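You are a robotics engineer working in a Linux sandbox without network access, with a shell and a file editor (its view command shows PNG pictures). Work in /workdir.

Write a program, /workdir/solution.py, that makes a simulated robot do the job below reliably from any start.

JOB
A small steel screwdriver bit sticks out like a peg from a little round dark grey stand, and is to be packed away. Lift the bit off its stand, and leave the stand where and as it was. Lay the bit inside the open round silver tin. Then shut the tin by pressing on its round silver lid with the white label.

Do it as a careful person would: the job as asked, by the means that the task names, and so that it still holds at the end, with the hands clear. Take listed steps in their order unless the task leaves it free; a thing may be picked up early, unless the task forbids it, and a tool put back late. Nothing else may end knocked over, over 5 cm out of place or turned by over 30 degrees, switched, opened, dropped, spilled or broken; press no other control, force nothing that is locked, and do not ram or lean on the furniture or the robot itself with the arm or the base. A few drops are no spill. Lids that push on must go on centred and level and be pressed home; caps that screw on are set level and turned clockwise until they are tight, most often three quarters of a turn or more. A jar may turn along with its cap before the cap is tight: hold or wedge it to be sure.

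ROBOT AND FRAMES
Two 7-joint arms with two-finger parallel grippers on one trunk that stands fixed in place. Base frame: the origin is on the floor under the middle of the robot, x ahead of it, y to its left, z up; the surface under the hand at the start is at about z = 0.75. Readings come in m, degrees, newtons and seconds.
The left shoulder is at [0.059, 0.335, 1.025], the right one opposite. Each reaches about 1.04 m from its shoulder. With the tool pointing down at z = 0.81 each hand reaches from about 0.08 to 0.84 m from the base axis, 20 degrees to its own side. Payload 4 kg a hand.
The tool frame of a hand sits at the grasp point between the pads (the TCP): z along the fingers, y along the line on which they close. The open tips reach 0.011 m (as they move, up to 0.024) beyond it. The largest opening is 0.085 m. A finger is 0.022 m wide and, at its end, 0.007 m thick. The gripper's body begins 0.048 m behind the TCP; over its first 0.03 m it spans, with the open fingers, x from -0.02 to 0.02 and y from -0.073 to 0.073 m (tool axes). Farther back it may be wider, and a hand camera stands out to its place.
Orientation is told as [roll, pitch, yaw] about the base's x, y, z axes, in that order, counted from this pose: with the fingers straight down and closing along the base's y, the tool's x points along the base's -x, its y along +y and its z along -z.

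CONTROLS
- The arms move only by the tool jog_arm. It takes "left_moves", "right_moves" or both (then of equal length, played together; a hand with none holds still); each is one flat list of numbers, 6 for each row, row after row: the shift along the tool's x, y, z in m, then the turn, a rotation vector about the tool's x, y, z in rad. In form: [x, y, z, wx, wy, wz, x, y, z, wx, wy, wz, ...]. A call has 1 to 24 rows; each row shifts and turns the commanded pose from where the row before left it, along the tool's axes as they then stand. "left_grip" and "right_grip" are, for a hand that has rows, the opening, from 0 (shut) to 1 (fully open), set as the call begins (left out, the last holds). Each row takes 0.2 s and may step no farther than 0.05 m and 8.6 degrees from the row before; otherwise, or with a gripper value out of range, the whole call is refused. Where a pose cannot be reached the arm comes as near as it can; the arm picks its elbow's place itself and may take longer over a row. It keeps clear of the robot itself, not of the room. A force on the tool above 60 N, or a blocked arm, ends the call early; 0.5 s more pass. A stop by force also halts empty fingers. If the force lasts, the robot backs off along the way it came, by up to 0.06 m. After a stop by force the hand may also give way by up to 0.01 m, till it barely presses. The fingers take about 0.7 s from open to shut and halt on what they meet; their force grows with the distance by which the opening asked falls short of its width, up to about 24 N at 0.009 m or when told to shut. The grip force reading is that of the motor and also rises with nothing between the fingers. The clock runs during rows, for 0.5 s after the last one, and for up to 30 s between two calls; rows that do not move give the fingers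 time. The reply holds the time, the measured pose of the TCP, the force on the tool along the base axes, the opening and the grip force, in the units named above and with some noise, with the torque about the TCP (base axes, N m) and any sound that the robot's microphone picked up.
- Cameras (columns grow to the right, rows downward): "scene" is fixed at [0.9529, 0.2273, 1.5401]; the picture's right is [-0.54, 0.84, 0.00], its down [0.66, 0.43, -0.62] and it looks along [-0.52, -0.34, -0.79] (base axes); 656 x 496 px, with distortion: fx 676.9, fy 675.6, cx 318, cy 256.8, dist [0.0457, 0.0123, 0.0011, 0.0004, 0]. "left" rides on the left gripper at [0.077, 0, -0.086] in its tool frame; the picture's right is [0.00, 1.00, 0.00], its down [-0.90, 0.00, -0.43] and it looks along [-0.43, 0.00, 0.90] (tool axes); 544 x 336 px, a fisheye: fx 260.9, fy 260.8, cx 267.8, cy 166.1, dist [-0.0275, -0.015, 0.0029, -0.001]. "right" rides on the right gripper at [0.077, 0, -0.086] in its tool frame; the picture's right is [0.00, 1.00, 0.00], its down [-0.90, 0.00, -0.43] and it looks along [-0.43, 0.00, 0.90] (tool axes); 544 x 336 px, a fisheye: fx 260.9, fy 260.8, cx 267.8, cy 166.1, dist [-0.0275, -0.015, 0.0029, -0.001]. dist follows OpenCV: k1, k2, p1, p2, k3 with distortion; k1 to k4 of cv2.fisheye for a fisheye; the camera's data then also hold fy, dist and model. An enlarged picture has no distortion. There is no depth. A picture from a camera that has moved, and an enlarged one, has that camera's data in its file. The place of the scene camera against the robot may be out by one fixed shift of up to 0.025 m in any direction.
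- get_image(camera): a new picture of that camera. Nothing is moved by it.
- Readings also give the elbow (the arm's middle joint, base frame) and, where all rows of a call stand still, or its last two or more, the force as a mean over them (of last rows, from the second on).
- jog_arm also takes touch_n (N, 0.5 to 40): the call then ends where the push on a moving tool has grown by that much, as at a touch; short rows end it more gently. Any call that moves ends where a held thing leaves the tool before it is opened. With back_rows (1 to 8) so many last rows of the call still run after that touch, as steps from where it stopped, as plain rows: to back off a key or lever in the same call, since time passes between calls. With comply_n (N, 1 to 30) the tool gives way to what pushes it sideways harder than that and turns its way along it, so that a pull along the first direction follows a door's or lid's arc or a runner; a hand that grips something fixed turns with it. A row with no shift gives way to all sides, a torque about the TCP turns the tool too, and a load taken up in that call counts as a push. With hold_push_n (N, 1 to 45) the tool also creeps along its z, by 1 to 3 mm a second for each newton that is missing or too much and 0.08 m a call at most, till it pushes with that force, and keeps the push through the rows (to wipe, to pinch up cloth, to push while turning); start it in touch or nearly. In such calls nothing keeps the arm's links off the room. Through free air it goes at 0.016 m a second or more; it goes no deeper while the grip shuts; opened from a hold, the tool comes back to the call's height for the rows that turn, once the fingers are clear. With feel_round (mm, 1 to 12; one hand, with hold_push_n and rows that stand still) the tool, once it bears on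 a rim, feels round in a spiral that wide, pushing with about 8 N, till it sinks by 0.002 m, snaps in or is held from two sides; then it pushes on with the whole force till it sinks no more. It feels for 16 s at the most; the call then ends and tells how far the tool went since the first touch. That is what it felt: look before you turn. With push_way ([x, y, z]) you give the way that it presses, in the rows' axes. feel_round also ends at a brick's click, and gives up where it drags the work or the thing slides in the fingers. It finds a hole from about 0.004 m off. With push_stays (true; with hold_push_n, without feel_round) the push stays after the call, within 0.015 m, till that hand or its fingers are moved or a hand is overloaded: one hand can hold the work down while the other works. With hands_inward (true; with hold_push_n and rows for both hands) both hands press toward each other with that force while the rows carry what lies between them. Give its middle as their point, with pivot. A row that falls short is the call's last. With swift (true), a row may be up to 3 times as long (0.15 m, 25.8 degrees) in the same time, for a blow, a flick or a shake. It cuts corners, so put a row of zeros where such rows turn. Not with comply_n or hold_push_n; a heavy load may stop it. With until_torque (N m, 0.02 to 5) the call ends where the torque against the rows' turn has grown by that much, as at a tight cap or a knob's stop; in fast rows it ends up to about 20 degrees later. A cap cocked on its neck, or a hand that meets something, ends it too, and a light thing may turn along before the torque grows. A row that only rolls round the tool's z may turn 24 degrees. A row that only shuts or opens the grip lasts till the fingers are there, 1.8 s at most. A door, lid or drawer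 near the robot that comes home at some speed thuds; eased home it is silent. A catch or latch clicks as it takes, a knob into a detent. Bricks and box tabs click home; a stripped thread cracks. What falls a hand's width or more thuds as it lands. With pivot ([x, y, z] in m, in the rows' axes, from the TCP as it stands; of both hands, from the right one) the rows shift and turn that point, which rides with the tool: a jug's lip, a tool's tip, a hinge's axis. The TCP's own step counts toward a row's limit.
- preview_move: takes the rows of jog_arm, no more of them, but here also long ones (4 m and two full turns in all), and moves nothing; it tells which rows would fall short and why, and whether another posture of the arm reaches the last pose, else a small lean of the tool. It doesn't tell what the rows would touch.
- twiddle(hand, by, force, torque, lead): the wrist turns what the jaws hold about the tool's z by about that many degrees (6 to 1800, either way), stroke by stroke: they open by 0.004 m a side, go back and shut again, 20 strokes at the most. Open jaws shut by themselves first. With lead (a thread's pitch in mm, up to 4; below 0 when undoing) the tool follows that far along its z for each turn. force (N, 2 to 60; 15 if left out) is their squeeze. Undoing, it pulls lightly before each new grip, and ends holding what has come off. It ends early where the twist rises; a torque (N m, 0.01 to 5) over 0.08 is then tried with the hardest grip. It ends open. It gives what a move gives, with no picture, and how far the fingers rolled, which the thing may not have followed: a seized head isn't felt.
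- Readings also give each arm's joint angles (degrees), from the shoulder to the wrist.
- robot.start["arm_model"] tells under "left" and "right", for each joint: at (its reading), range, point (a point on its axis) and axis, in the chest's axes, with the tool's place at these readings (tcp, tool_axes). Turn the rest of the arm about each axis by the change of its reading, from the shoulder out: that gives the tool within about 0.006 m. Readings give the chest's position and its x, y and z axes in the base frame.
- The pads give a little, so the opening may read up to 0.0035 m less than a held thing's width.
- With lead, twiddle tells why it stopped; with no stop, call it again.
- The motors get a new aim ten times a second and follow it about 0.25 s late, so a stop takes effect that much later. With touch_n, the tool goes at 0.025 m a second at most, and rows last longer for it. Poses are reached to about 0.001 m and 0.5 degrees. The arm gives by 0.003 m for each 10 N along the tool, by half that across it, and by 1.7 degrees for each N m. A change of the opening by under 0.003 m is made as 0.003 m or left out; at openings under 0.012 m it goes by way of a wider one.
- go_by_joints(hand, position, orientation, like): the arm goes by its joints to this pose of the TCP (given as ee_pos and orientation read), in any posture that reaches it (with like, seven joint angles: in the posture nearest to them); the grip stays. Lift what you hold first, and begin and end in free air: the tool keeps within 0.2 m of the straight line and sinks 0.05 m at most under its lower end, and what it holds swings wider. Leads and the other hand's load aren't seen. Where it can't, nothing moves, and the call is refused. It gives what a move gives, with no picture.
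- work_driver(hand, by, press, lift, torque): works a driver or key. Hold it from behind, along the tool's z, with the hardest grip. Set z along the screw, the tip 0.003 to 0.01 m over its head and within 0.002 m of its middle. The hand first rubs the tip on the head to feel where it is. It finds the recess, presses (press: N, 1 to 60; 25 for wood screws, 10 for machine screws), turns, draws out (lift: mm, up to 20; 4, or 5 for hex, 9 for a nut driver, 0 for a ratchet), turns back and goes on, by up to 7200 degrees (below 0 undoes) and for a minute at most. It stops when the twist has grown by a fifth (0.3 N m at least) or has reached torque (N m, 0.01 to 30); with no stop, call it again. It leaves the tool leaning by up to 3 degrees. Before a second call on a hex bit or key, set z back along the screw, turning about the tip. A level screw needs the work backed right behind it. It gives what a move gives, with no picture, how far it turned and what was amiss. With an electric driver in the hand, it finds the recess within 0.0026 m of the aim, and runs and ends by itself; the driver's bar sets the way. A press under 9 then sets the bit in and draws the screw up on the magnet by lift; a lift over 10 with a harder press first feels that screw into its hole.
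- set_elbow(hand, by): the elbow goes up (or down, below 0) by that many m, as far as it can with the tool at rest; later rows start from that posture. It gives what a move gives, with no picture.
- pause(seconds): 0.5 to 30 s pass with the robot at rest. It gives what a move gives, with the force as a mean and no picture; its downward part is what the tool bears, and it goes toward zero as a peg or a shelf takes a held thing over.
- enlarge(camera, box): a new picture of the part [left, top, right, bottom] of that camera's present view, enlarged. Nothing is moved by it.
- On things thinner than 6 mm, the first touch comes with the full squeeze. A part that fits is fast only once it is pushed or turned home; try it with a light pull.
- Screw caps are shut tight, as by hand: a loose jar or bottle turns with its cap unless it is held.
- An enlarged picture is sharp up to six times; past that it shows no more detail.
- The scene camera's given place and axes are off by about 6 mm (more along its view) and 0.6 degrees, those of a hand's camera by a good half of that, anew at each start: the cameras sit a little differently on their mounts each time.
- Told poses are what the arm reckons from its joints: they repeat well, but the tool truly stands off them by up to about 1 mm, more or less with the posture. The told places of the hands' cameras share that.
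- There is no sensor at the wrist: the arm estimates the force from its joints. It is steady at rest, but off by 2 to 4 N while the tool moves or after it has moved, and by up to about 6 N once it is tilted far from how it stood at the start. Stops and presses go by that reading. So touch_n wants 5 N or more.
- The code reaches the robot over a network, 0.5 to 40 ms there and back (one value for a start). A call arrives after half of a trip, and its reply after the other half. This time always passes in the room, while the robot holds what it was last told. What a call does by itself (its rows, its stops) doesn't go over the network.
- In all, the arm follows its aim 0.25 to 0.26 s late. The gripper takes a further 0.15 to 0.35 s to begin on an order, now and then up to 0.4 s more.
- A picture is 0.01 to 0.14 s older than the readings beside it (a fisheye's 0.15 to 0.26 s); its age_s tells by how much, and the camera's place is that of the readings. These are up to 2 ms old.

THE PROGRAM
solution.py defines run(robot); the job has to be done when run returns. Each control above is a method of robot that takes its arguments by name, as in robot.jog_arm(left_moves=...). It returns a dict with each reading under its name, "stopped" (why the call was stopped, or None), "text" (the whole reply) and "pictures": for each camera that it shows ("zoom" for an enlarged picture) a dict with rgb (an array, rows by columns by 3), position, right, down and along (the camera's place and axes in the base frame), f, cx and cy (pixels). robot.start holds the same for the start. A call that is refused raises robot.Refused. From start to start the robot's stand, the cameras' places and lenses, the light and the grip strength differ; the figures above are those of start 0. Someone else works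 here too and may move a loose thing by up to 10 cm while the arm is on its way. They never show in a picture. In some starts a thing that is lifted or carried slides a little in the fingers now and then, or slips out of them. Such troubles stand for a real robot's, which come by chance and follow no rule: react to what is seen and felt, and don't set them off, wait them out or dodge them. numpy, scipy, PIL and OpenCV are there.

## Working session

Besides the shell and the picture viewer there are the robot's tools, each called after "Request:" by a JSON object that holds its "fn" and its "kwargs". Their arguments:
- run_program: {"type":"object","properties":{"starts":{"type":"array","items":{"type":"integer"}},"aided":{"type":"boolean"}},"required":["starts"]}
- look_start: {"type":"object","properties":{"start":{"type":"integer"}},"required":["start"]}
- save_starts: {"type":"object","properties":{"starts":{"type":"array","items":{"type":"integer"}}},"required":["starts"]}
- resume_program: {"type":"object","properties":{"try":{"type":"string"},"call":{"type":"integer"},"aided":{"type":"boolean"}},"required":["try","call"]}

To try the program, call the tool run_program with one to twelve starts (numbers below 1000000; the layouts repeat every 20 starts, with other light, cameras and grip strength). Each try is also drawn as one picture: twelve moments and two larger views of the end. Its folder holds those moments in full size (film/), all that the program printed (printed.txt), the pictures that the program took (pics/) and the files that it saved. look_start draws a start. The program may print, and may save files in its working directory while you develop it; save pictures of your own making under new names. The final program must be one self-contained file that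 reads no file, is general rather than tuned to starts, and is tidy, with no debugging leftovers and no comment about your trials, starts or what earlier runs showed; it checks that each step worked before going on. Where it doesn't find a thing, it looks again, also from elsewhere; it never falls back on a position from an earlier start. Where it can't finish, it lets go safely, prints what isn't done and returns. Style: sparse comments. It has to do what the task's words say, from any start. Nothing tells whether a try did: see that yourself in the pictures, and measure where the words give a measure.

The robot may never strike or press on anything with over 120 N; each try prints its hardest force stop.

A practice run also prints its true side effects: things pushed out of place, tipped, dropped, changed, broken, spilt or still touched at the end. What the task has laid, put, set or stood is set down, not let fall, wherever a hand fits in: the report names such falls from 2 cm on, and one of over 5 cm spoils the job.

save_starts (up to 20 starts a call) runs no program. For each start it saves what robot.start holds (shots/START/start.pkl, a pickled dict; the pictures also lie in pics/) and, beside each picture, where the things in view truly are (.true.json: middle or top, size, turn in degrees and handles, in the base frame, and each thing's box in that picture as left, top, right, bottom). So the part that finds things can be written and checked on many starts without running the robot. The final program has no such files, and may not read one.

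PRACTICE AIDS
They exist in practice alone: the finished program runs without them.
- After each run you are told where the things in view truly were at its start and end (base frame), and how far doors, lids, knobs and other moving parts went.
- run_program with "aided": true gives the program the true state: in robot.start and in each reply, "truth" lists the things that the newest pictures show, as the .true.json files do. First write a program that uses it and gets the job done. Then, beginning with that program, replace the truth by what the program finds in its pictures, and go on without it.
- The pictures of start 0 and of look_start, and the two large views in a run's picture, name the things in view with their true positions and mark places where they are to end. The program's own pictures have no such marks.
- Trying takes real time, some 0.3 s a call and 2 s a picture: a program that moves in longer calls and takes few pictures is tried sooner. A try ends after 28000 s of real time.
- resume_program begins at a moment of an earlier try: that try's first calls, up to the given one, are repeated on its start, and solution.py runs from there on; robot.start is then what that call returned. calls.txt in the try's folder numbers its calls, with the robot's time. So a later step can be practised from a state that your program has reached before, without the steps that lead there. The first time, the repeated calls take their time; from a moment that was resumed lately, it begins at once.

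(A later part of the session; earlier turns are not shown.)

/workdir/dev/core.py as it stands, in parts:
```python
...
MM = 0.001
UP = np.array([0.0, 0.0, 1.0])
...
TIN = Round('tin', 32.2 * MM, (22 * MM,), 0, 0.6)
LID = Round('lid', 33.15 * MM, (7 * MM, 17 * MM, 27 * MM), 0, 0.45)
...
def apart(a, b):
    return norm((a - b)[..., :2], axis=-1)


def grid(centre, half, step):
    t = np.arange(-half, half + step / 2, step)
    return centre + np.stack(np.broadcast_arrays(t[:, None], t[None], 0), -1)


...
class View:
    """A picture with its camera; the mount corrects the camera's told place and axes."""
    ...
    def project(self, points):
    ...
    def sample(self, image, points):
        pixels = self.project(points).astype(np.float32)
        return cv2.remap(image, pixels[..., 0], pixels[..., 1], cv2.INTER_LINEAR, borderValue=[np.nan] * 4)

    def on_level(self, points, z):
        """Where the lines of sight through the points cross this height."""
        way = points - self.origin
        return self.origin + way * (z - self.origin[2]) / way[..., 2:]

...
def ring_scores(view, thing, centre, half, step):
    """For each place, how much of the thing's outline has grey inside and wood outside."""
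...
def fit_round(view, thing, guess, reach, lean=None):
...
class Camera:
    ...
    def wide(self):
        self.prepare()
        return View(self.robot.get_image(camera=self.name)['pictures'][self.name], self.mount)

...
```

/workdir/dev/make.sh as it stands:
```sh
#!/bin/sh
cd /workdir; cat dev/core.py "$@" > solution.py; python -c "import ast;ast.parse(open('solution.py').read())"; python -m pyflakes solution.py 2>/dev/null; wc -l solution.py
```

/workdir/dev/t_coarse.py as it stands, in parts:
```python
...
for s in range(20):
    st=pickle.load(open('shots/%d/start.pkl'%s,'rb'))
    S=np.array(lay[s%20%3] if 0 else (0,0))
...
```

View /tmp/m.png

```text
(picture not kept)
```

```bash
cd /workdir && python - <<'E'
import pickle,glob,cv2,numpy as np,os
rows=[]
for d in glob.glob('shots/*'):
    s=pickle.load(open(d+'/start.pkl','rb'));P=s['pictures']
    st={}
    for k in ('scene','left','right'):
        im=P[k]['rgb'].astype(float);h,w=im.shape[:2]
        c=im[h//8:h//2,w//3:2*w//3] if k!='scene' else im[h//2:,w//2:3*w//4]
        m=np.median(c.reshape(-1,3),0);st[k]=m
    rows.append((int(os.path.basename(d)),st,P))
for k in ('left','right','scene'):
    r=sorted(rows,key=lambda r:r[1][k].sum())
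    print(k,'dark',[(x[0],int(x[1][k].mean())) for x in r[:6]],'bright',[(x[0],int(x[1][k].mean())) for x in r[-10:]])
    red=lambda m:(m[0]-m[2])/(m[0]+m[2]+8)
    r=sorted(rows,key=lambda r:red(r[1][k]))
    print('   red',[(x[0],round(float(red(x[1][k])),2)) for x in r[:6]+r[-4:]])
r=sorted(rows,key=lambda r:r[1]['left'].sum()+r[1]['right'].sum())
pick=r[:4]+r[-8:]
ims=[]
for n,st,P in pick:
    a=cv2.resize(np.ascontiguousarray(P['scene']['rgb'][...,::-1]),(272,206));b=cv2.resize(np.ascontiguousarray(P['left']['rgb'][...,::-1]),(272,168))
    cv2.putText(a,str(n),(3,16),0,0.6,(0,255,0),2);ims.append(np.vstack([a,b]))
cv2.imwrite('/tmp/m.png',np.vstack([np.hstack(ims[:6]),np.hstack(ims[6:])]))
E
```

```text
left dark [(74, 54), (84, 58), (51, 58), (67, 60), (61, 61), (93, 65)] bright [(81, 113), (15, 136), (97, 149), (76, 161), (53, 165), (13, 166), (79, 170), (82, 170), (39, 175), (12, 175)]
   red [(67, 0.16), (72, 0.16), (74, 0.19), (16, 0.19), (61, 0.22), (84, 0.23), (83, 0.47), (42, 0.47), (60, 0.47), (73, 0.5)]
right dark [(57, 32), (93, 38), (18, 38), (75, 40), (88, 42), (56, 44)] bright [(2, 103), (97, 113), (13, 116), (43, 116), (15, 119), (82, 139), (12, 140), (79, 157), (76, 169), (11, 180)]
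   red [(81, 0.1), (98, 0.11), (92, 0.12), (69, 0.15), (39, 0.16), (77, 0.17), (19, 0.47), (62, 0.48), (67, 0.48), (3, 0.49)]
scene dark [(95, 60), (67, 62), (71, 63), (84, 64), (65, 64), (8, 65)] bright [(75, 122), (15, 130), (11, 141), (13, 148), (39, 161), (12, 161), (79, 162), (82, 171), (53, 180), (76, 189)]
   red [(64, 0.25), (59, 0.27), (80, 0.27), (53, 0.28), (57, 0.28), (61, 0.28), (89, 0.47), (67, 0.49), (14, 0.51), (95, 0.54)]
```

View /tmp/m.png

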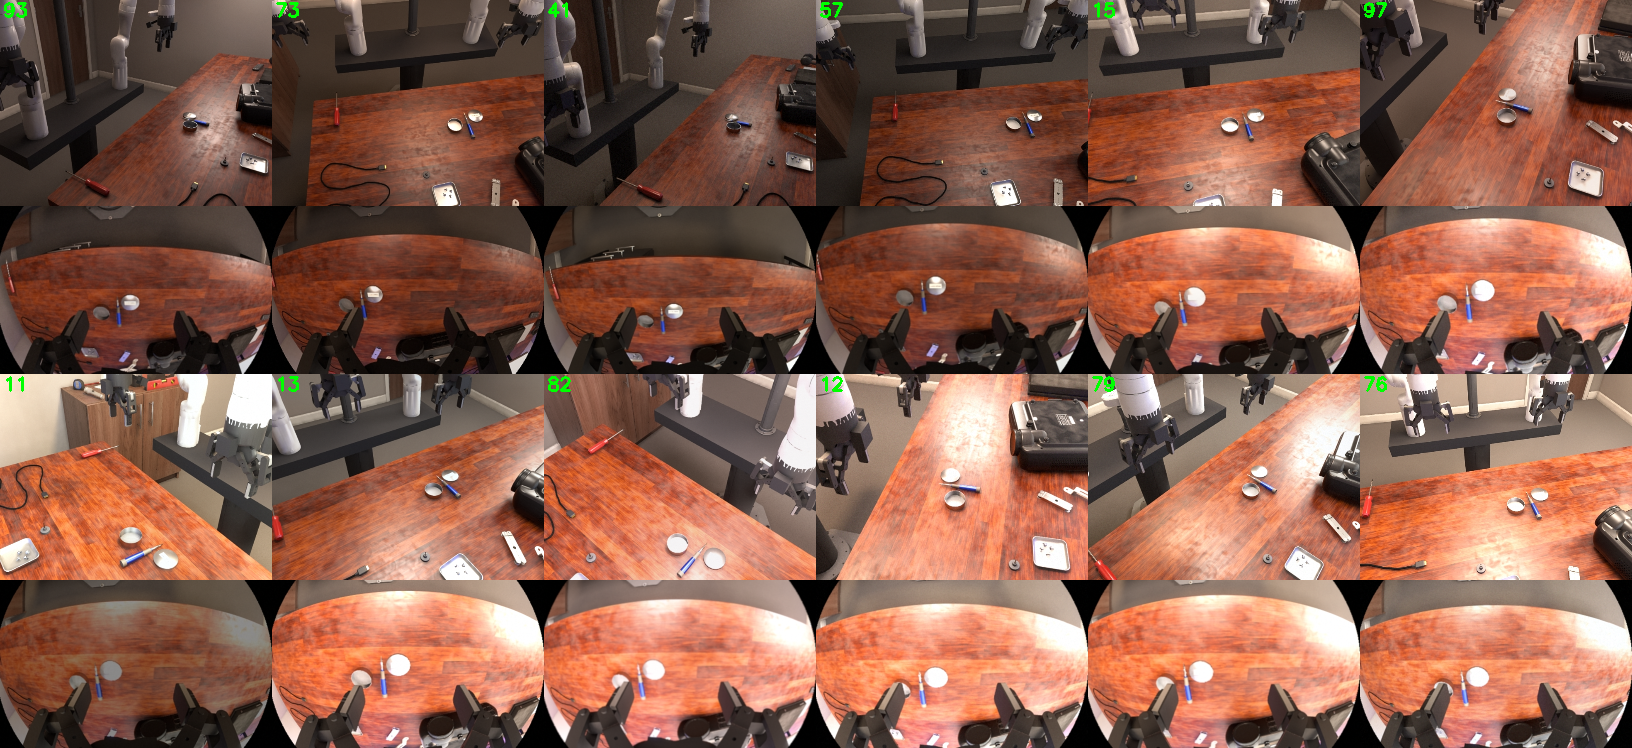

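```bash
cd /workdir && cat > dev/t_truelabel.py <<'E'

# ---- data run: the label's place comes from the truth
def find_label(view, centre, half):
    t=TRUTH.get('tin lid')
    if t is None: return None
    p=view.on_level(np.array(t['centre'])+0.004*UP,centre[2])
    if norm(p-view.origin)>0.6:
        pts,score=ring_scores(view,LID,p,0.04,2*MM);p=pts.reshape(-1,3)[score.argmax()]
    return p if abs(p-centre).max()<half-0.01 else None
E
dev/make.sh dev/hooks.py dev/t_truelabel.py
```

```text
1042 solution.py
```

Request:
{"fn": "run_program", "kwargs": {"starts": [11,12,13,53,76,79,82,39], "aided": true}}

```text
start 11: the program ran to its end; ended at 220 s after 242 calls; force stops 0; side effects: none; picture: runs/027_start11/film.png
truly, at the start (base frame, m): bit stand middle [0.825, -0.1, 0.758], turned -90.0 degrees; cross bit middle [0.825, -0.1, 0.771], turned -90.0 degrees; spares tin middle [0.63, 0.07, 0.761], turned -90.0 degrees; tin lid middle [0.59, 0.18, 0.754], turned -90.0 degrees; flat bit middle [0.575, 0.134, 0.755], turned 83.0 degrees; precision screwdriver middle [0.64, 0.134, 0.757], turned 83.0 degrees; lens cap middle [0.783, 0.317, 0.822], turned -78.0 degrees; focus ring middle [0.792, 0.319, 0.822], turned to 20.0 degrees (shut 0.0, open 120.0); video lead plug middle [0.77, -0.271, 0.755], turned 0.0 degrees; cross-head screwdriver middle [0.454, -0.45, 0.761], turned -90.0 degrees; tilt foot middle [0.826, 0.394, 0.857], turned -78.0 degrees
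truly, at the end (base frame, m): bit stand middle [0.826, -0.1, 0.758], turned -90.0 degrees; cross bit middle [0.637, 0.07, 0.754], turned 107.0 degrees; spares tin middle [0.63, 0.068, 0.761], turned -88.0 degrees; cross-head screwdriver middle [0.454, -0.45, 0.761], turned -90.0 degrees; flat bit middle [0.575, 0.134, 0.755], turned 83.0 degrees; precision screwdriver middle [0.64, 0.134, 0.757], turned 83.0 degrees; lens cap middle [0.783, 0.317, 0.822], turned -78.0 degrees; focus ring middle [0.792, 0.319, 0.822], turned to 20.0 degrees (shut 0.0, open 120.0); tin lid middle [0.63, 0.068, 0.77], turned -177.0 degrees; video lead plug middle [0.77, -0.271, 0.755], turned 0.0 degrees
truly, parts that move: focus ring turns from 0 (shut) to 120 (open) degrees: 20 at the start, 20 to 20 on the way, 20 at the end; outer pliers handle turns from 0 (shut) to 172 (open) degrees: -0 at the start, -0 to -0 on the way, -0 at the end; inner pliers handle turns from 0 (shut) to 172 (open) degrees: -0 at the start, -0 to -0 on the way, -0 at the end; pliers jaw turns from 0 (shut) to 25 (open) degrees: 0 at the start, 0 to 0 on the way, 0 at the end
The bit lies in the tin and the lid is pressed home.

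start 12: the program ran to its end; ended at 250 s after 278 calls; force stops 0; side effects: none; picture: runs/027_start12/film.png
truly, at the start (base frame, m): bit stand middle [0.875, -0.15, 0.758], turned -90.0 degrees; cross bit middle [0.875, -0.15, 0.771], turned -90.0 degrees; spares tin middle [0.68, 0.02, 0.761], turned -90.0 degrees; tin lid middle [0.64, 0.13, 0.754], turned -90.0 degrees; flat bit middle [0.625, 0.084, 0.755], turned 83.0 degrees; precision screwdriver middle [0.69, 0.084, 0.757], turned 83.0 degrees; lens cap middle [0.833, 0.267, 0.822], turned -78.0 degrees; focus ring middle [0.842, 0.269, 0.822], turned to 20.0 degrees (shut 0.0, open 120.0); tilt foot middle [0.876, 0.344, 0.857], turned -78.0 degrees; cross-head screwdriver middle [0.504, -0.5, 0.761], turned -90.0 degrees; rubber foot middle [0.93, 0.255, 0.868], turned -78.0 degrees; video lead plug middle [0.82, -0.321, 0.755], turned 0.0 degrees
truly, at the end (base frame, m): bit stand middle [0.875, -0.151, 0.758], turned -90.0 degrees; cross bit middle [0.676, 0.015, 0.754], turned -59.0 degrees; spares tin middle [0.681, 0.02, 0.761], turned -89.0 degrees; cross-head screwdriver middle [0.504, -0.5, 0.761], turned -90.0 degrees; flat bit middle [0.625, 0.084, 0.755], turned 83.0 degrees; lens cap middle [0.833, 0.267, 0.822], turned -78.0 degrees; precision screwdriver middle [0.69, 0.084, 0.757], turned 83.0 degrees; focus ring middle [0.842, 0.269, 0.822], turned to 20.0 degrees (shut 0.0, open 120.0); video lead plug middle [0.82, -0.321, 0.755], turned 0.0 degrees; tin lid middle [0.681, 0.02, 0.77], turned 173.0 degrees; tilt foot middle [0.876, 0.344, 0.857], turned -78.0 degrees
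truly, parts that move: focus ring turns from 0 (shut) to 120 (open) degrees: 20 at the start, 20 to 20 on the way, 20 at the end; outer pliers handle turns from 0 (shut) to 172 (open) degrees: -0 at the start, -0 to -0 on the way, -0 at the end; inner pliers handle turns from 0 (shut) to 172 (open) degrees: -0 at the start, -0 to -0 on the way, -0 at the end; pliers jaw turns from 0 (shut) to 25 (open) degrees: 0 at the start, 0 to 0 on the way, 0 at the end
The bit slipped out of the fingers; looking for it.
The bit lies in the tin and the lid is pressed home.

start 13: the program ran to its end; ended at 253 s after 287 calls; force stops 0; side effects: none; picture: runs/027_start13/film.png
truly, at the start (base frame, m): bit stand middle [0.825, -0.1, 0.758], turned -90.0 degrees; cross bit middle [0.825, -0.1, 0.771], turned -90.0 degrees; spares tin middle [0.63, 0.07, 0.761], turned -90.0 degrees; tin lid middle [0.59, 0.18, 0.754], turned -90.0 degrees; precision screwdriver middle [0.64, 0.134, 0.757], turned 83.0 degrees; lens cap middle [0.783, 0.317, 0.822], turned -78.0 degrees; focus ring middle [0.792, 0.319, 0.822], turned to 20.0 degrees (shut 0.0, open 120.0); tilt foot middle [0.826, 0.394, 0.857], turned -77.0 degrees; cross-head screwdriver middle [0.454, -0.45, 0.761], turned -90.0 degrees
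truly, at the end (base frame, m): bit stand middle [0.824, -0.1, 0.758], turned -90.0 degrees; spares tin middle [0.632, 0.068, 0.761], turned -90.0 degrees; cross-head screwdriver middle [0.454, -0.45, 0.761], turned -90.0 degrees; flat bit middle [0.575, 0.134, 0.755], turned 83.0 degrees; precision screwdriver middle [0.64, 0.134, 0.757], turned 83.0 degrees; lens cap middle [0.783, 0.317, 0.822], turned -78.0 degrees; focus ring middle [0.792, 0.319, 0.822], turned to 20.0 degrees (shut 0.0, open 120.0); tin lid middle [0.632, 0.068, 0.77], turned -34.0 degrees; video lead plug middle [0.77, -0.27, 0.755], turned 0.0 degrees
truly, parts that move: focus ring turns from 0 (shut) to 120 (open) degrees: 20 at the start, 20 to 20 on the way, 20 at the end; outer pliers handle turns from 0 (shut) to 172 (open) degrees: -0 at the start, -0 to -0 on the way, -0 at the end; inner pliers handle turns from 0 (shut) to 172 (open) degrees: -0 at the start, -0 to -0 on the way, -0 at the end; pliers jaw turns from 0 (shut) to 25 (open) degrees: 0 at the start, 0 to 0 on the way, 0 at the end
The bit lies in the tin and the lid is pressed home.

start 53: the program ran to its end; ended at 323 s after 336 calls; force stops 0; side effects: none; picture: runs/027_start53/film.png
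truly, at the start (base frame, m): bit stand middle [0.825, -0.1, 0.758], turned -90.0 degrees; cross bit middle [0.825, -0.1, 0.771], turned -90.0 degrees; spares tin middle [0.63, 0.07, 0.761], turned -90.0 degrees; tin lid middle [0.59, 0.18, 0.754], turned -90.0 degrees; precision screwdriver middle [0.64, 0.134, 0.757], turned 83.0 degrees; lens cap middle [0.783, 0.317, 0.822], turned -78.0 degrees; focus ring middle [0.792, 0.319, 0.822], turned to 20.0 degrees (shut 0.0, open 120.0); cross-head screwdriver middle [0.454, -0.45, 0.761], turned -90.0 degrees; tilt foot middle [0.826, 0.394, 0.857], turned -78.0 degrees
truly, at the end (base frame, m): bit stand middle [0.824, -0.101, 0.758], turned -90.0 degrees; cross bit middle [0.621, 0.073, 0.754], turned -27.0 degrees; spares tin middle [0.63, 0.069, 0.761], turned -92.0 degrees; cross-head screwdriver middle [0.454, -0.45, 0.761], turned -90.0 degrees; flat bit middle [0.575, 0.131, 0.755], turned 85.0 degrees; precision screwdriver middle [0.64, 0.133, 0.757], turned 85.0 degrees; lens cap middle [0.783, 0.317, 0.822], turned -78.0 degrees; focus ring middle [0.792, 0.319, 0.822], turned to 20.0 degrees (shut 0.0, open 120.0); tin lid middle [0.63, 0.069, 0.77], turned -177.0 degrees; video lead plug middle [0.77, -0.271, 0.755], turned 0.0 degrees
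truly, parts that move: focus ring turns from 0 (shut) to 120 (open) degrees: 20 at the start, 20 to 20 on the way, 20 at the end; outer pliers handle turns from 0 (shut) to 172 (open) degrees: -0 at the start, -0 to -0 on the way, -0 at the end; inner pliers handle turns from 0 (shut) to 172 (open) degrees: -0 at the start, -0 to -0 on the way, -0 at the end; pliers jaw turns from 0 (shut) to 25 (open) degrees: 0 at the start, 0 to 0 on the way, 0 at the end
The bit slipped out of the fingers; looking for it.
The bit slipped out of the fingers; looking for it.
The bit slipped out of the fingers; looking for it.
The bit lies in the tin and the lid is pressed home.

start 76: the program ran to its end; ended at 229 s after 256 calls; force stops 0; side effects: none; picture: runs/027_start76/film.png
truly, at the start (base frame, m): bit stand middle [0.875, -0.15, 0.758], turned -90.0 degrees; cross bit middle [0.875, -0.15, 0.771], turned -90.0 degrees; spares tin middle [0.68, 0.02, 0.761], turned -90.0 degrees; tin lid middle [0.64, 0.13, 0.754], turned -90.0 degrees; precision screwdriver middle [0.69, 0.084, 0.757], turned 83.0 degrees; cross-head screwdriver middle [0.504, -0.5, 0.761], turned -90.0 degrees; lens cap middle [0.833, 0.267, 0.822], turned -78.0 degrees; focus ring middle [0.842, 0.269, 0.822], turned to 20.0 degrees (shut 0.0, open 120.0); video lead plug middle [0.82, -0.321, 0.755], turned 0.0 degrees; tilt foot middle [0.876, 0.344, 0.857], turned -78.0 degrees; rubber foot middle [0.93, 0.255, 0.868], turned -78.0 degrees
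truly, at the end (base frame, m): bit stand middle [0.875, -0.15, 0.758], turned -90.0 degrees; cross bit middle [0.689, 0.021, 0.754], turned 97.0 degrees; spares tin middle [0.68, 0.02, 0.761], turned -91.0 degrees; cross-head screwdriver middle [0.504, -0.5, 0.761], turned -90.0 degrees; flat bit middle [0.625, 0.084, 0.755], turned 83.0 degrees; lens cap middle [0.833, 0.267, 0.822], turned -78.0 degrees; precision screwdriver middle [0.69, 0.084, 0.757], turned 83.0 degrees; focus ring middle [0.842, 0.269, 0.822], turned to 20.0 degrees (shut 0.0, open 120.0); video lead plug middle [0.82, -0.321, 0.755], turned 0.0 degrees; tin lid middle [0.68, 0.02, 0.77], turned 176.0 degrees
truly, parts that move: focus ring turns from 0 (shut) to 120 (open) degrees: 20 at the start, 20 to 20 on the way, 20 at the end; outer pliers handle turns from 0 (shut) to 172 (open) degrees: -0 at the start, -0 to -0 on the way, -0 at the end; inner pliers handle turns from 0 (shut) to 172 (open) degrees: -0 at the start, -0 to -0 on the way, -0 at the end; pliers jaw turns from 0 (shut) to 25 (open) degrees: 0 at the start, 0 to 0 on the way, 0 at the end
The bit lies in the tin and the lid is pressed home.

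start 79: the program ran to its end; ended at 220 s after 235 calls; force stops 0; side effects: none; picture: runs/027_start79/film.png
truly, at the start (base frame, m): bit stand middle [0.825, -0.1, 0.758], turned -90.0 degrees; cross bit middle [0.825, -0.1, 0.771], turned -90.0 degrees; spares tin middle [0.63, 0.07, 0.761], turned -90.0 degrees; tin lid middle [0.59, 0.18, 0.754], turned -90.0 degrees; precision screwdriver middle [0.64, 0.134, 0.757], turned 83.0 degrees; lens cap middle [0.783, 0.317, 0.822], turned -78.0 degrees; focus ring middle [0.792, 0.319, 0.822], turned to 20.0 degrees (shut 0.0, open 120.0); cross-head screwdriver middle [0.454, -0.45, 0.761], turned -90.0 degrees; tilt foot middle [0.826, 0.394, 0.857], turned -78.0 degrees; video lead plug middle [0.77, -0.271, 0.755], turned 0.0 degrees; rubber foot middle [0.88, 0.305, 0.868], turned -78.0 degrees
truly, at the end (base frame, m): bit stand middle [0.825, -0.1, 0.758], turned -90.0 degrees; cross bit middle [0.637, 0.076, 0.754], turned -130.0 degrees; spares tin middle [0.631, 0.069, 0.761], turned -90.0 degrees; cross-head screwdriver middle [0.454, -0.45, 0.761], turned -90.0 degrees; flat bit middle [0.575, 0.134, 0.755], turned 83.0 degrees; precision screwdriver middle [0.64, 0.134, 0.757], turned 83.0 degrees; lens cap middle [0.783, 0.317, 0.822], turned -78.0 degrees; focus ring middle [0.792, 0.319, 0.822], turned to 20.0 degrees (shut 0.0, open 120.0); tin lid middle [0.631, 0.069, 0.77], turned 166.0 degrees; tilt foot middle [0.826, 0.394, 0.857], turned -78.0 degrees; video lead plug middle [0.77, -0.271, 0.755], turned 0.0 degrees
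truly, parts that move: focus ring turns from 0 (shut) to 120 (open) degrees: 20 at the start, 20 to 20 on the way, 20 at the end; outer pliers handle turns from 0 (shut) to 172 (open) degrees: -0 at the start, -0 to -0 on the way, -0 at the end; inner pliers handle turns from 0 (shut) to 172 (open) degrees: -0 at the start, -0 to -0 on the way, -0 at the end; pliers jaw turns from 0 (shut) to 25 (open) degrees: 0 at the start, 0 to 0 on the way, 0 at the end
The bit lies in the tin and the lid is pressed home.

start 82: the program ran to its end; ended at 257 s after 281 calls; force stops 0; side effects: none; picture: runs/027_start82/film.png
truly, at the start (base frame, m): bit stand middle [0.825, -0.1, 0.758], turned -90.0 degrees; cross bit middle [0.825, -0.1, 0.771], turned -90.0 degrees; spares tin middle [0.63, 0.07, 0.761], turned -90.0 degrees; tin lid middle [0.59, 0.18, 0.754], turned -90.0 degrees; flat bit middle [0.575, 0.134, 0.755], turned 83.0 degrees; precision screwdriver middle [0.64, 0.134, 0.757], turned 83.0 degrees; lens cap middle [0.783, 0.317, 0.822], turned -78.0 degrees; focus ring middle [0.792, 0.319, 0.822], turned to 20.0 degrees (shut 0.0, open 120.0); tilt foot middle [0.826, 0.394, 0.857], turned -77.0 degrees
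truly, at the end (base frame, m): bit stand middle [0.825, -0.1, 0.758], turned -90.0 degrees; cross bit middle [0.637, 0.072, 0.754], turned 104.0 degrees; spares tin middle [0.63, 0.07, 0.761], turned -91.0 degrees; cross-head screwdriver middle [0.454, -0.45, 0.761], turned -90.0 degrees; flat bit middle [0.575, 0.134, 0.755], turned 83.0 degrees; precision screwdriver middle [0.64, 0.134, 0.757], turned 83.0 degrees; lens cap middle [0.783, 0.317, 0.822], turned -78.0 degrees; focus ring middle [0.792, 0.319, 0.822], turned to 20.0 degrees (shut 0.0, open 120.0); tin lid middle [0.63, 0.07, 0.77], turned 177.0 degrees; video lead plug middle [0.77, -0.27, 0.755], turned 0.0 degrees
truly, parts that move: focus ring turns from 0 (shut) to 120 (open) degrees: 20 at the start, 20 to 20 on the way, 20 at the end; outer pliers handle turns from 0 (shut) to 172 (open) degrees: -0 at the start, -0 to -0 on the way, -0 at the end; inner pliers handle turns from 0 (shut) to 172 (open) degrees: -0 at the start, -0 to -0 on the way, -0 at the end; pliers jaw turns from 0 (shut) to 25 (open) degrees: 0 at the start, 0 to 0 on the way, 0 at the end
The bit lies in the tin and the lid is pressed home.

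start 39: the program ran to its end; ended at 227 s after 294 calls; force stops 0; side effects: none; picture: runs/027_start39/film.png
truly, at the start (base frame, m): bit stand middle [0.825, -0.1, 0.758], turned -90.0 degrees; cross bit middle [0.825, -0.1, 0.771], turned -90.0 degrees; spares tin middle [0.63, 0.07, 0.761], turned -90.0 degrees; tin lid middle [0.59, 0.18, 0.754], turned -90.0 degrees; precision screwdriver middle [0.64, 0.134, 0.757], turned 83.0 degrees; cross-head screwdriver middle [0.454, -0.45, 0.761], turned -90.0 degrees; lens cap middle [0.783, 0.317, 0.822], turned -78.0 degrees; focus ring middle [0.792, 0.319, 0.822], turned to 20.0 degrees (shut 0.0, open 120.0); tilt foot middle [0.826, 0.394, 0.857], turned -78.0 degrees
truly, at the end (base frame, m): bit stand middle [0.826, -0.1, 0.758], turned -90.0 degrees; cross bit middle [0.637, 0.073, 0.754], turned 106.0 degrees; spares tin middle [0.63, 0.07, 0.761], turned -88.0 degrees; cross-head screwdriver middle [0.454, -0.45, 0.761], turned -90.0 degrees; flat bit middle [0.575, 0.134, 0.755], turned 83.0 degrees; precision screwdriver middle [0.64, 0.134, 0.757], turned 83.0 degrees; lens cap middle [0.783, 0.317, 0.822], turned -78.0 degrees; focus ring middle [0.792, 0.319, 0.822], turned to 20.0 degrees (shut 0.0, open 120.0); tin lid middle [0.63, 0.07, 0.77], turned 180.0 degrees; tilt foot middle [0.826, 0.394, 0.857], turned -78.0 degrees; video lead plug middle [0.77, -0.271, 0.755], turned 0.0 degrees
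truly, parts that move: focus ring turns from 0 (shut) to 120 (open) degrees: 20 at the start, 20 to 20 on the way, 20 at the end; outer pliers handle turns from 0 (shut) to 172 (open) degrees: -0 at the start, -0 to -0 on the way, -0 at the end; inner pliers handle turns from 0 (shut) to 172 (open) degrees: -0 at the start, -0 to -0 on the way, -0 at the end; pliers jaw turns from 0 (shut) to 25 (open) degrees: 0 at the start, 0 to 0 on the way, 0 at the end
The bit lies in the tin and the lid is pressed home.
```

```bash
cd /workdir && cat > dev/faces.py <<'E'
import pickle,glob,sys,os
sys.path.insert(0,'dev')
from core import *
out=[]
for r in sorted(sum((glob.glob(g) for g in sys.argv[2:]),[])):
    for e in pickle.load(open(r+'/log.pkl','rb')):
        p=e['zoom']
        if p.get('model'): continue
        v=View(p,np.zeros(6));T=e['truth']
        if 'tin lid' not in T or 'spares tin' not in T: continue
        L=np.array(T['tin lid']['centre'])+[0,0,.004];N=np.array(T['spares tin']['centre'])+[0,0,.011]
        c=np.array(p['rgb'].shape[1::-1])/2
        dl,dn=norm(v.project(L)-c),norm(v.project(N)-c)
        if apart(L,N)<0.05: dn=1e9
        if min(dl,dn)>c[0]*0.45: continue
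        kind='lid' if dl<dn else 'tin'
        f=fit_round(v,LID if kind=='lid' else TIN,L if kind=='lid' else N,30*MM if e['h']=='scene' else 8*MM)
        if not f or f.share<0.4: continue
        if kind=='tin' and 'cross bit' in T and apart(np.array(T['cross bit']['centre']),N)<0.03: kind='tinbit'
        out.append(dict(kind=kind,rgb=np.nan_to_num(v.sample(v.rgb,grid(f.centre,36*MM,0.25*MM))).astype(np.float16),run=r[5:],tag=e['tag'],h=e['h'],dist=norm(f.centre-v.origin),slant=np.degrees(np.arccos(abs((f.centre-v.origin)[2])/norm(f.centre-v.origin)))))
pickle.dump(out,open(sys.argv[1],'wb'));print(len(out))
E
python dev/faces.py /tmp/bright.pkl 'runs/027_*'; python dev/faces.py /tmp/normal.pkl 'runs/017_*' 'runs/022_*' 'runs/018_start[01]'
python - <<'E'
import pickle,cv2,numpy as np
F=pickle.load(open('/tmp/bright.pkl','rb'));rows=[]
for run in sorted({f['run'] for f in F}):
    l=[f for f in F if f['run']==run and f['kind']=='lid'];t=[f for f in F if f['run']==run and f['kind']!='lid' and f['h']!='right']
    ims=[]
    for f in ([l[i] for i in np.linspace(0,len(l)-1,6).astype(int)]+[t[i] for i in (0,1,len(t)-3,len(t)-2)]):
        a=cv2.resize(f['rgb'].astype(np.float32)[...,::-1].astype(np.uint8),(165,165),interpolation=cv2.INTER_AREA);cv2.putText(a,run[9:]+f['h'][0]+f['tag'],(1,11),0,0.4,(0,255,0),1);ims.append(a)
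    rows.append(np.hstack(ims))
cv2.imwrite('/tmp/m.png',np.vstack(rows))
L=pickle.load(open('/workdir/runs/027_start13/log.pkl','rb'));print(L[-1]['truth']['cross bit'])
E
```

```text
276
388
{'name': 'cross bit', 'centre': [0.638, 0.069, 0.754], 'size': [0.004, 0.005, 0.026], 'yaw': 103.0, 'tilt': 90, 'foot_top_z': [0.751, 0.757]}
```

View /tmp/m.png

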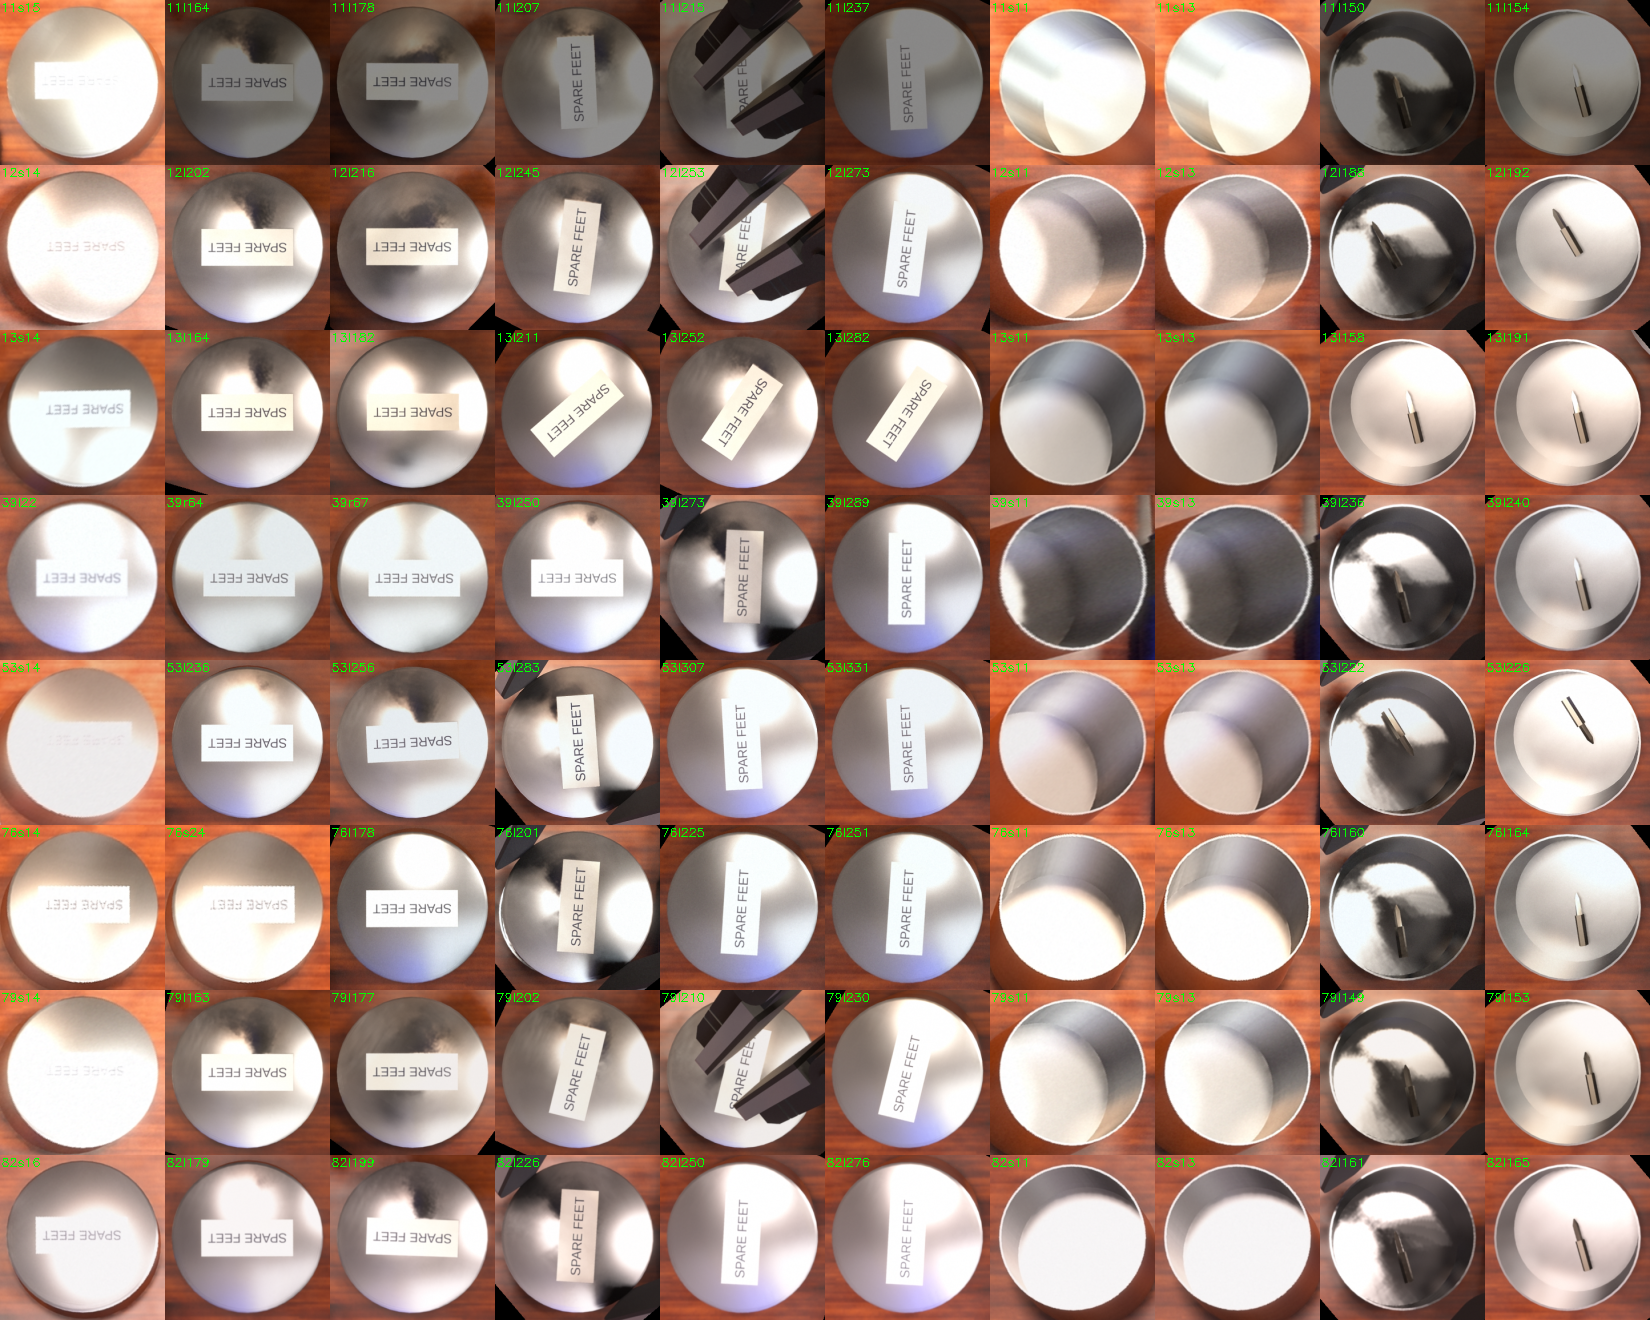

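```bash
cd /workdir && python - <<'E'
import pickle,sys
sys.path.insert(0,'dev')
from core import *
points=grid(np.zeros(3),36*MM,0.25*MM)
def stat(rgb,th,k):
    grey=cv2.GaussianBlur(np.log(rgb.astype(np.float32).mean(2)+10),(0,0),0.7)
    ink = ndimage.binary_opening(cv2.morphologyEx(grey, cv2.MORPH_BLACKHAT, np.ones((k, k))) > th, np.ones((2, 2)))
    x, y = np.gradient(ndimage.gaussian_filter(ink * 1.0, 1))
    xx, yy, xy = (cv2.blur(part, (21, 21)) for part in (x * x, y * y, x * y))
    crossed = (xx + yy) / 2 - np.hypot((xx - yy) / 2, xy)
    crossed*=crossed>0.004
    return crossed[norm(points,axis=2)<21*MM].sum()
for name in('bright','normal'):
  F=[f for f in pickle.load(open('/tmp/%s.pkl'%name,'rb')) if f['h']!='scene']
  for th,k in ((0.1,5),(0.07,5),(0.05,5),(0.07,7)):
    s=''
    for kind,far in (('lid',0),('lid',1),('tin',0),('tinbit',0)):
        v=[stat(f['rgb'],th,k) for f in F if f['kind']==kind and (f['dist']>0.24)==far]
        if v: s+=' | %s%s %s'%(kind,'far'*far,np.percentile(v,[0,5,50] if kind=='lid' else [50,95,100]).round(0))
    print(name,th,k,s)
E
```

```text
bright 0.1 5  | lid [25. 31. 45.] | lidfar [ 7. 15. 44.] | tin [0. 0. 0.] | tinbit [0. 2. 3.]
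bright 0.07 5  | lid [27. 33. 46.] | lidfar [31. 34. 45.] | tin [0. 0. 1.] | tinbit [1. 3. 7.]
bright 0.05 5  | lid [28. 35. 46.] | lidfar [44. 44. 45.] | tin [0. 1. 3.] | tinbit [ 1.  8. 14.]
bright 0.07 7  | lid [34. 42. 46.] | lidfar [43. 43. 44.] | tin [0. 3. 7.] | tinbit [ 2. 14. 18.]
normal 0.1 5  | lid [21. 36. 45.] | tin [0. 0. 1.] | tinbit [0. 2. 2.]
normal 0.07 5  | lid [23. 37. 46.] | tin [0. 0. 2.] | tinbit [ 1.  8. 10.]
normal 0.05 5  | lid [26. 38. 46.] | tin [ 0.  4. 10.] | tinbit [ 1. 27. 45.]
normal 0.07 7  | lid [33. 38. 46.] | tin [ 0.  6. 12.] | tinbit [ 1. 21. 37.]
```

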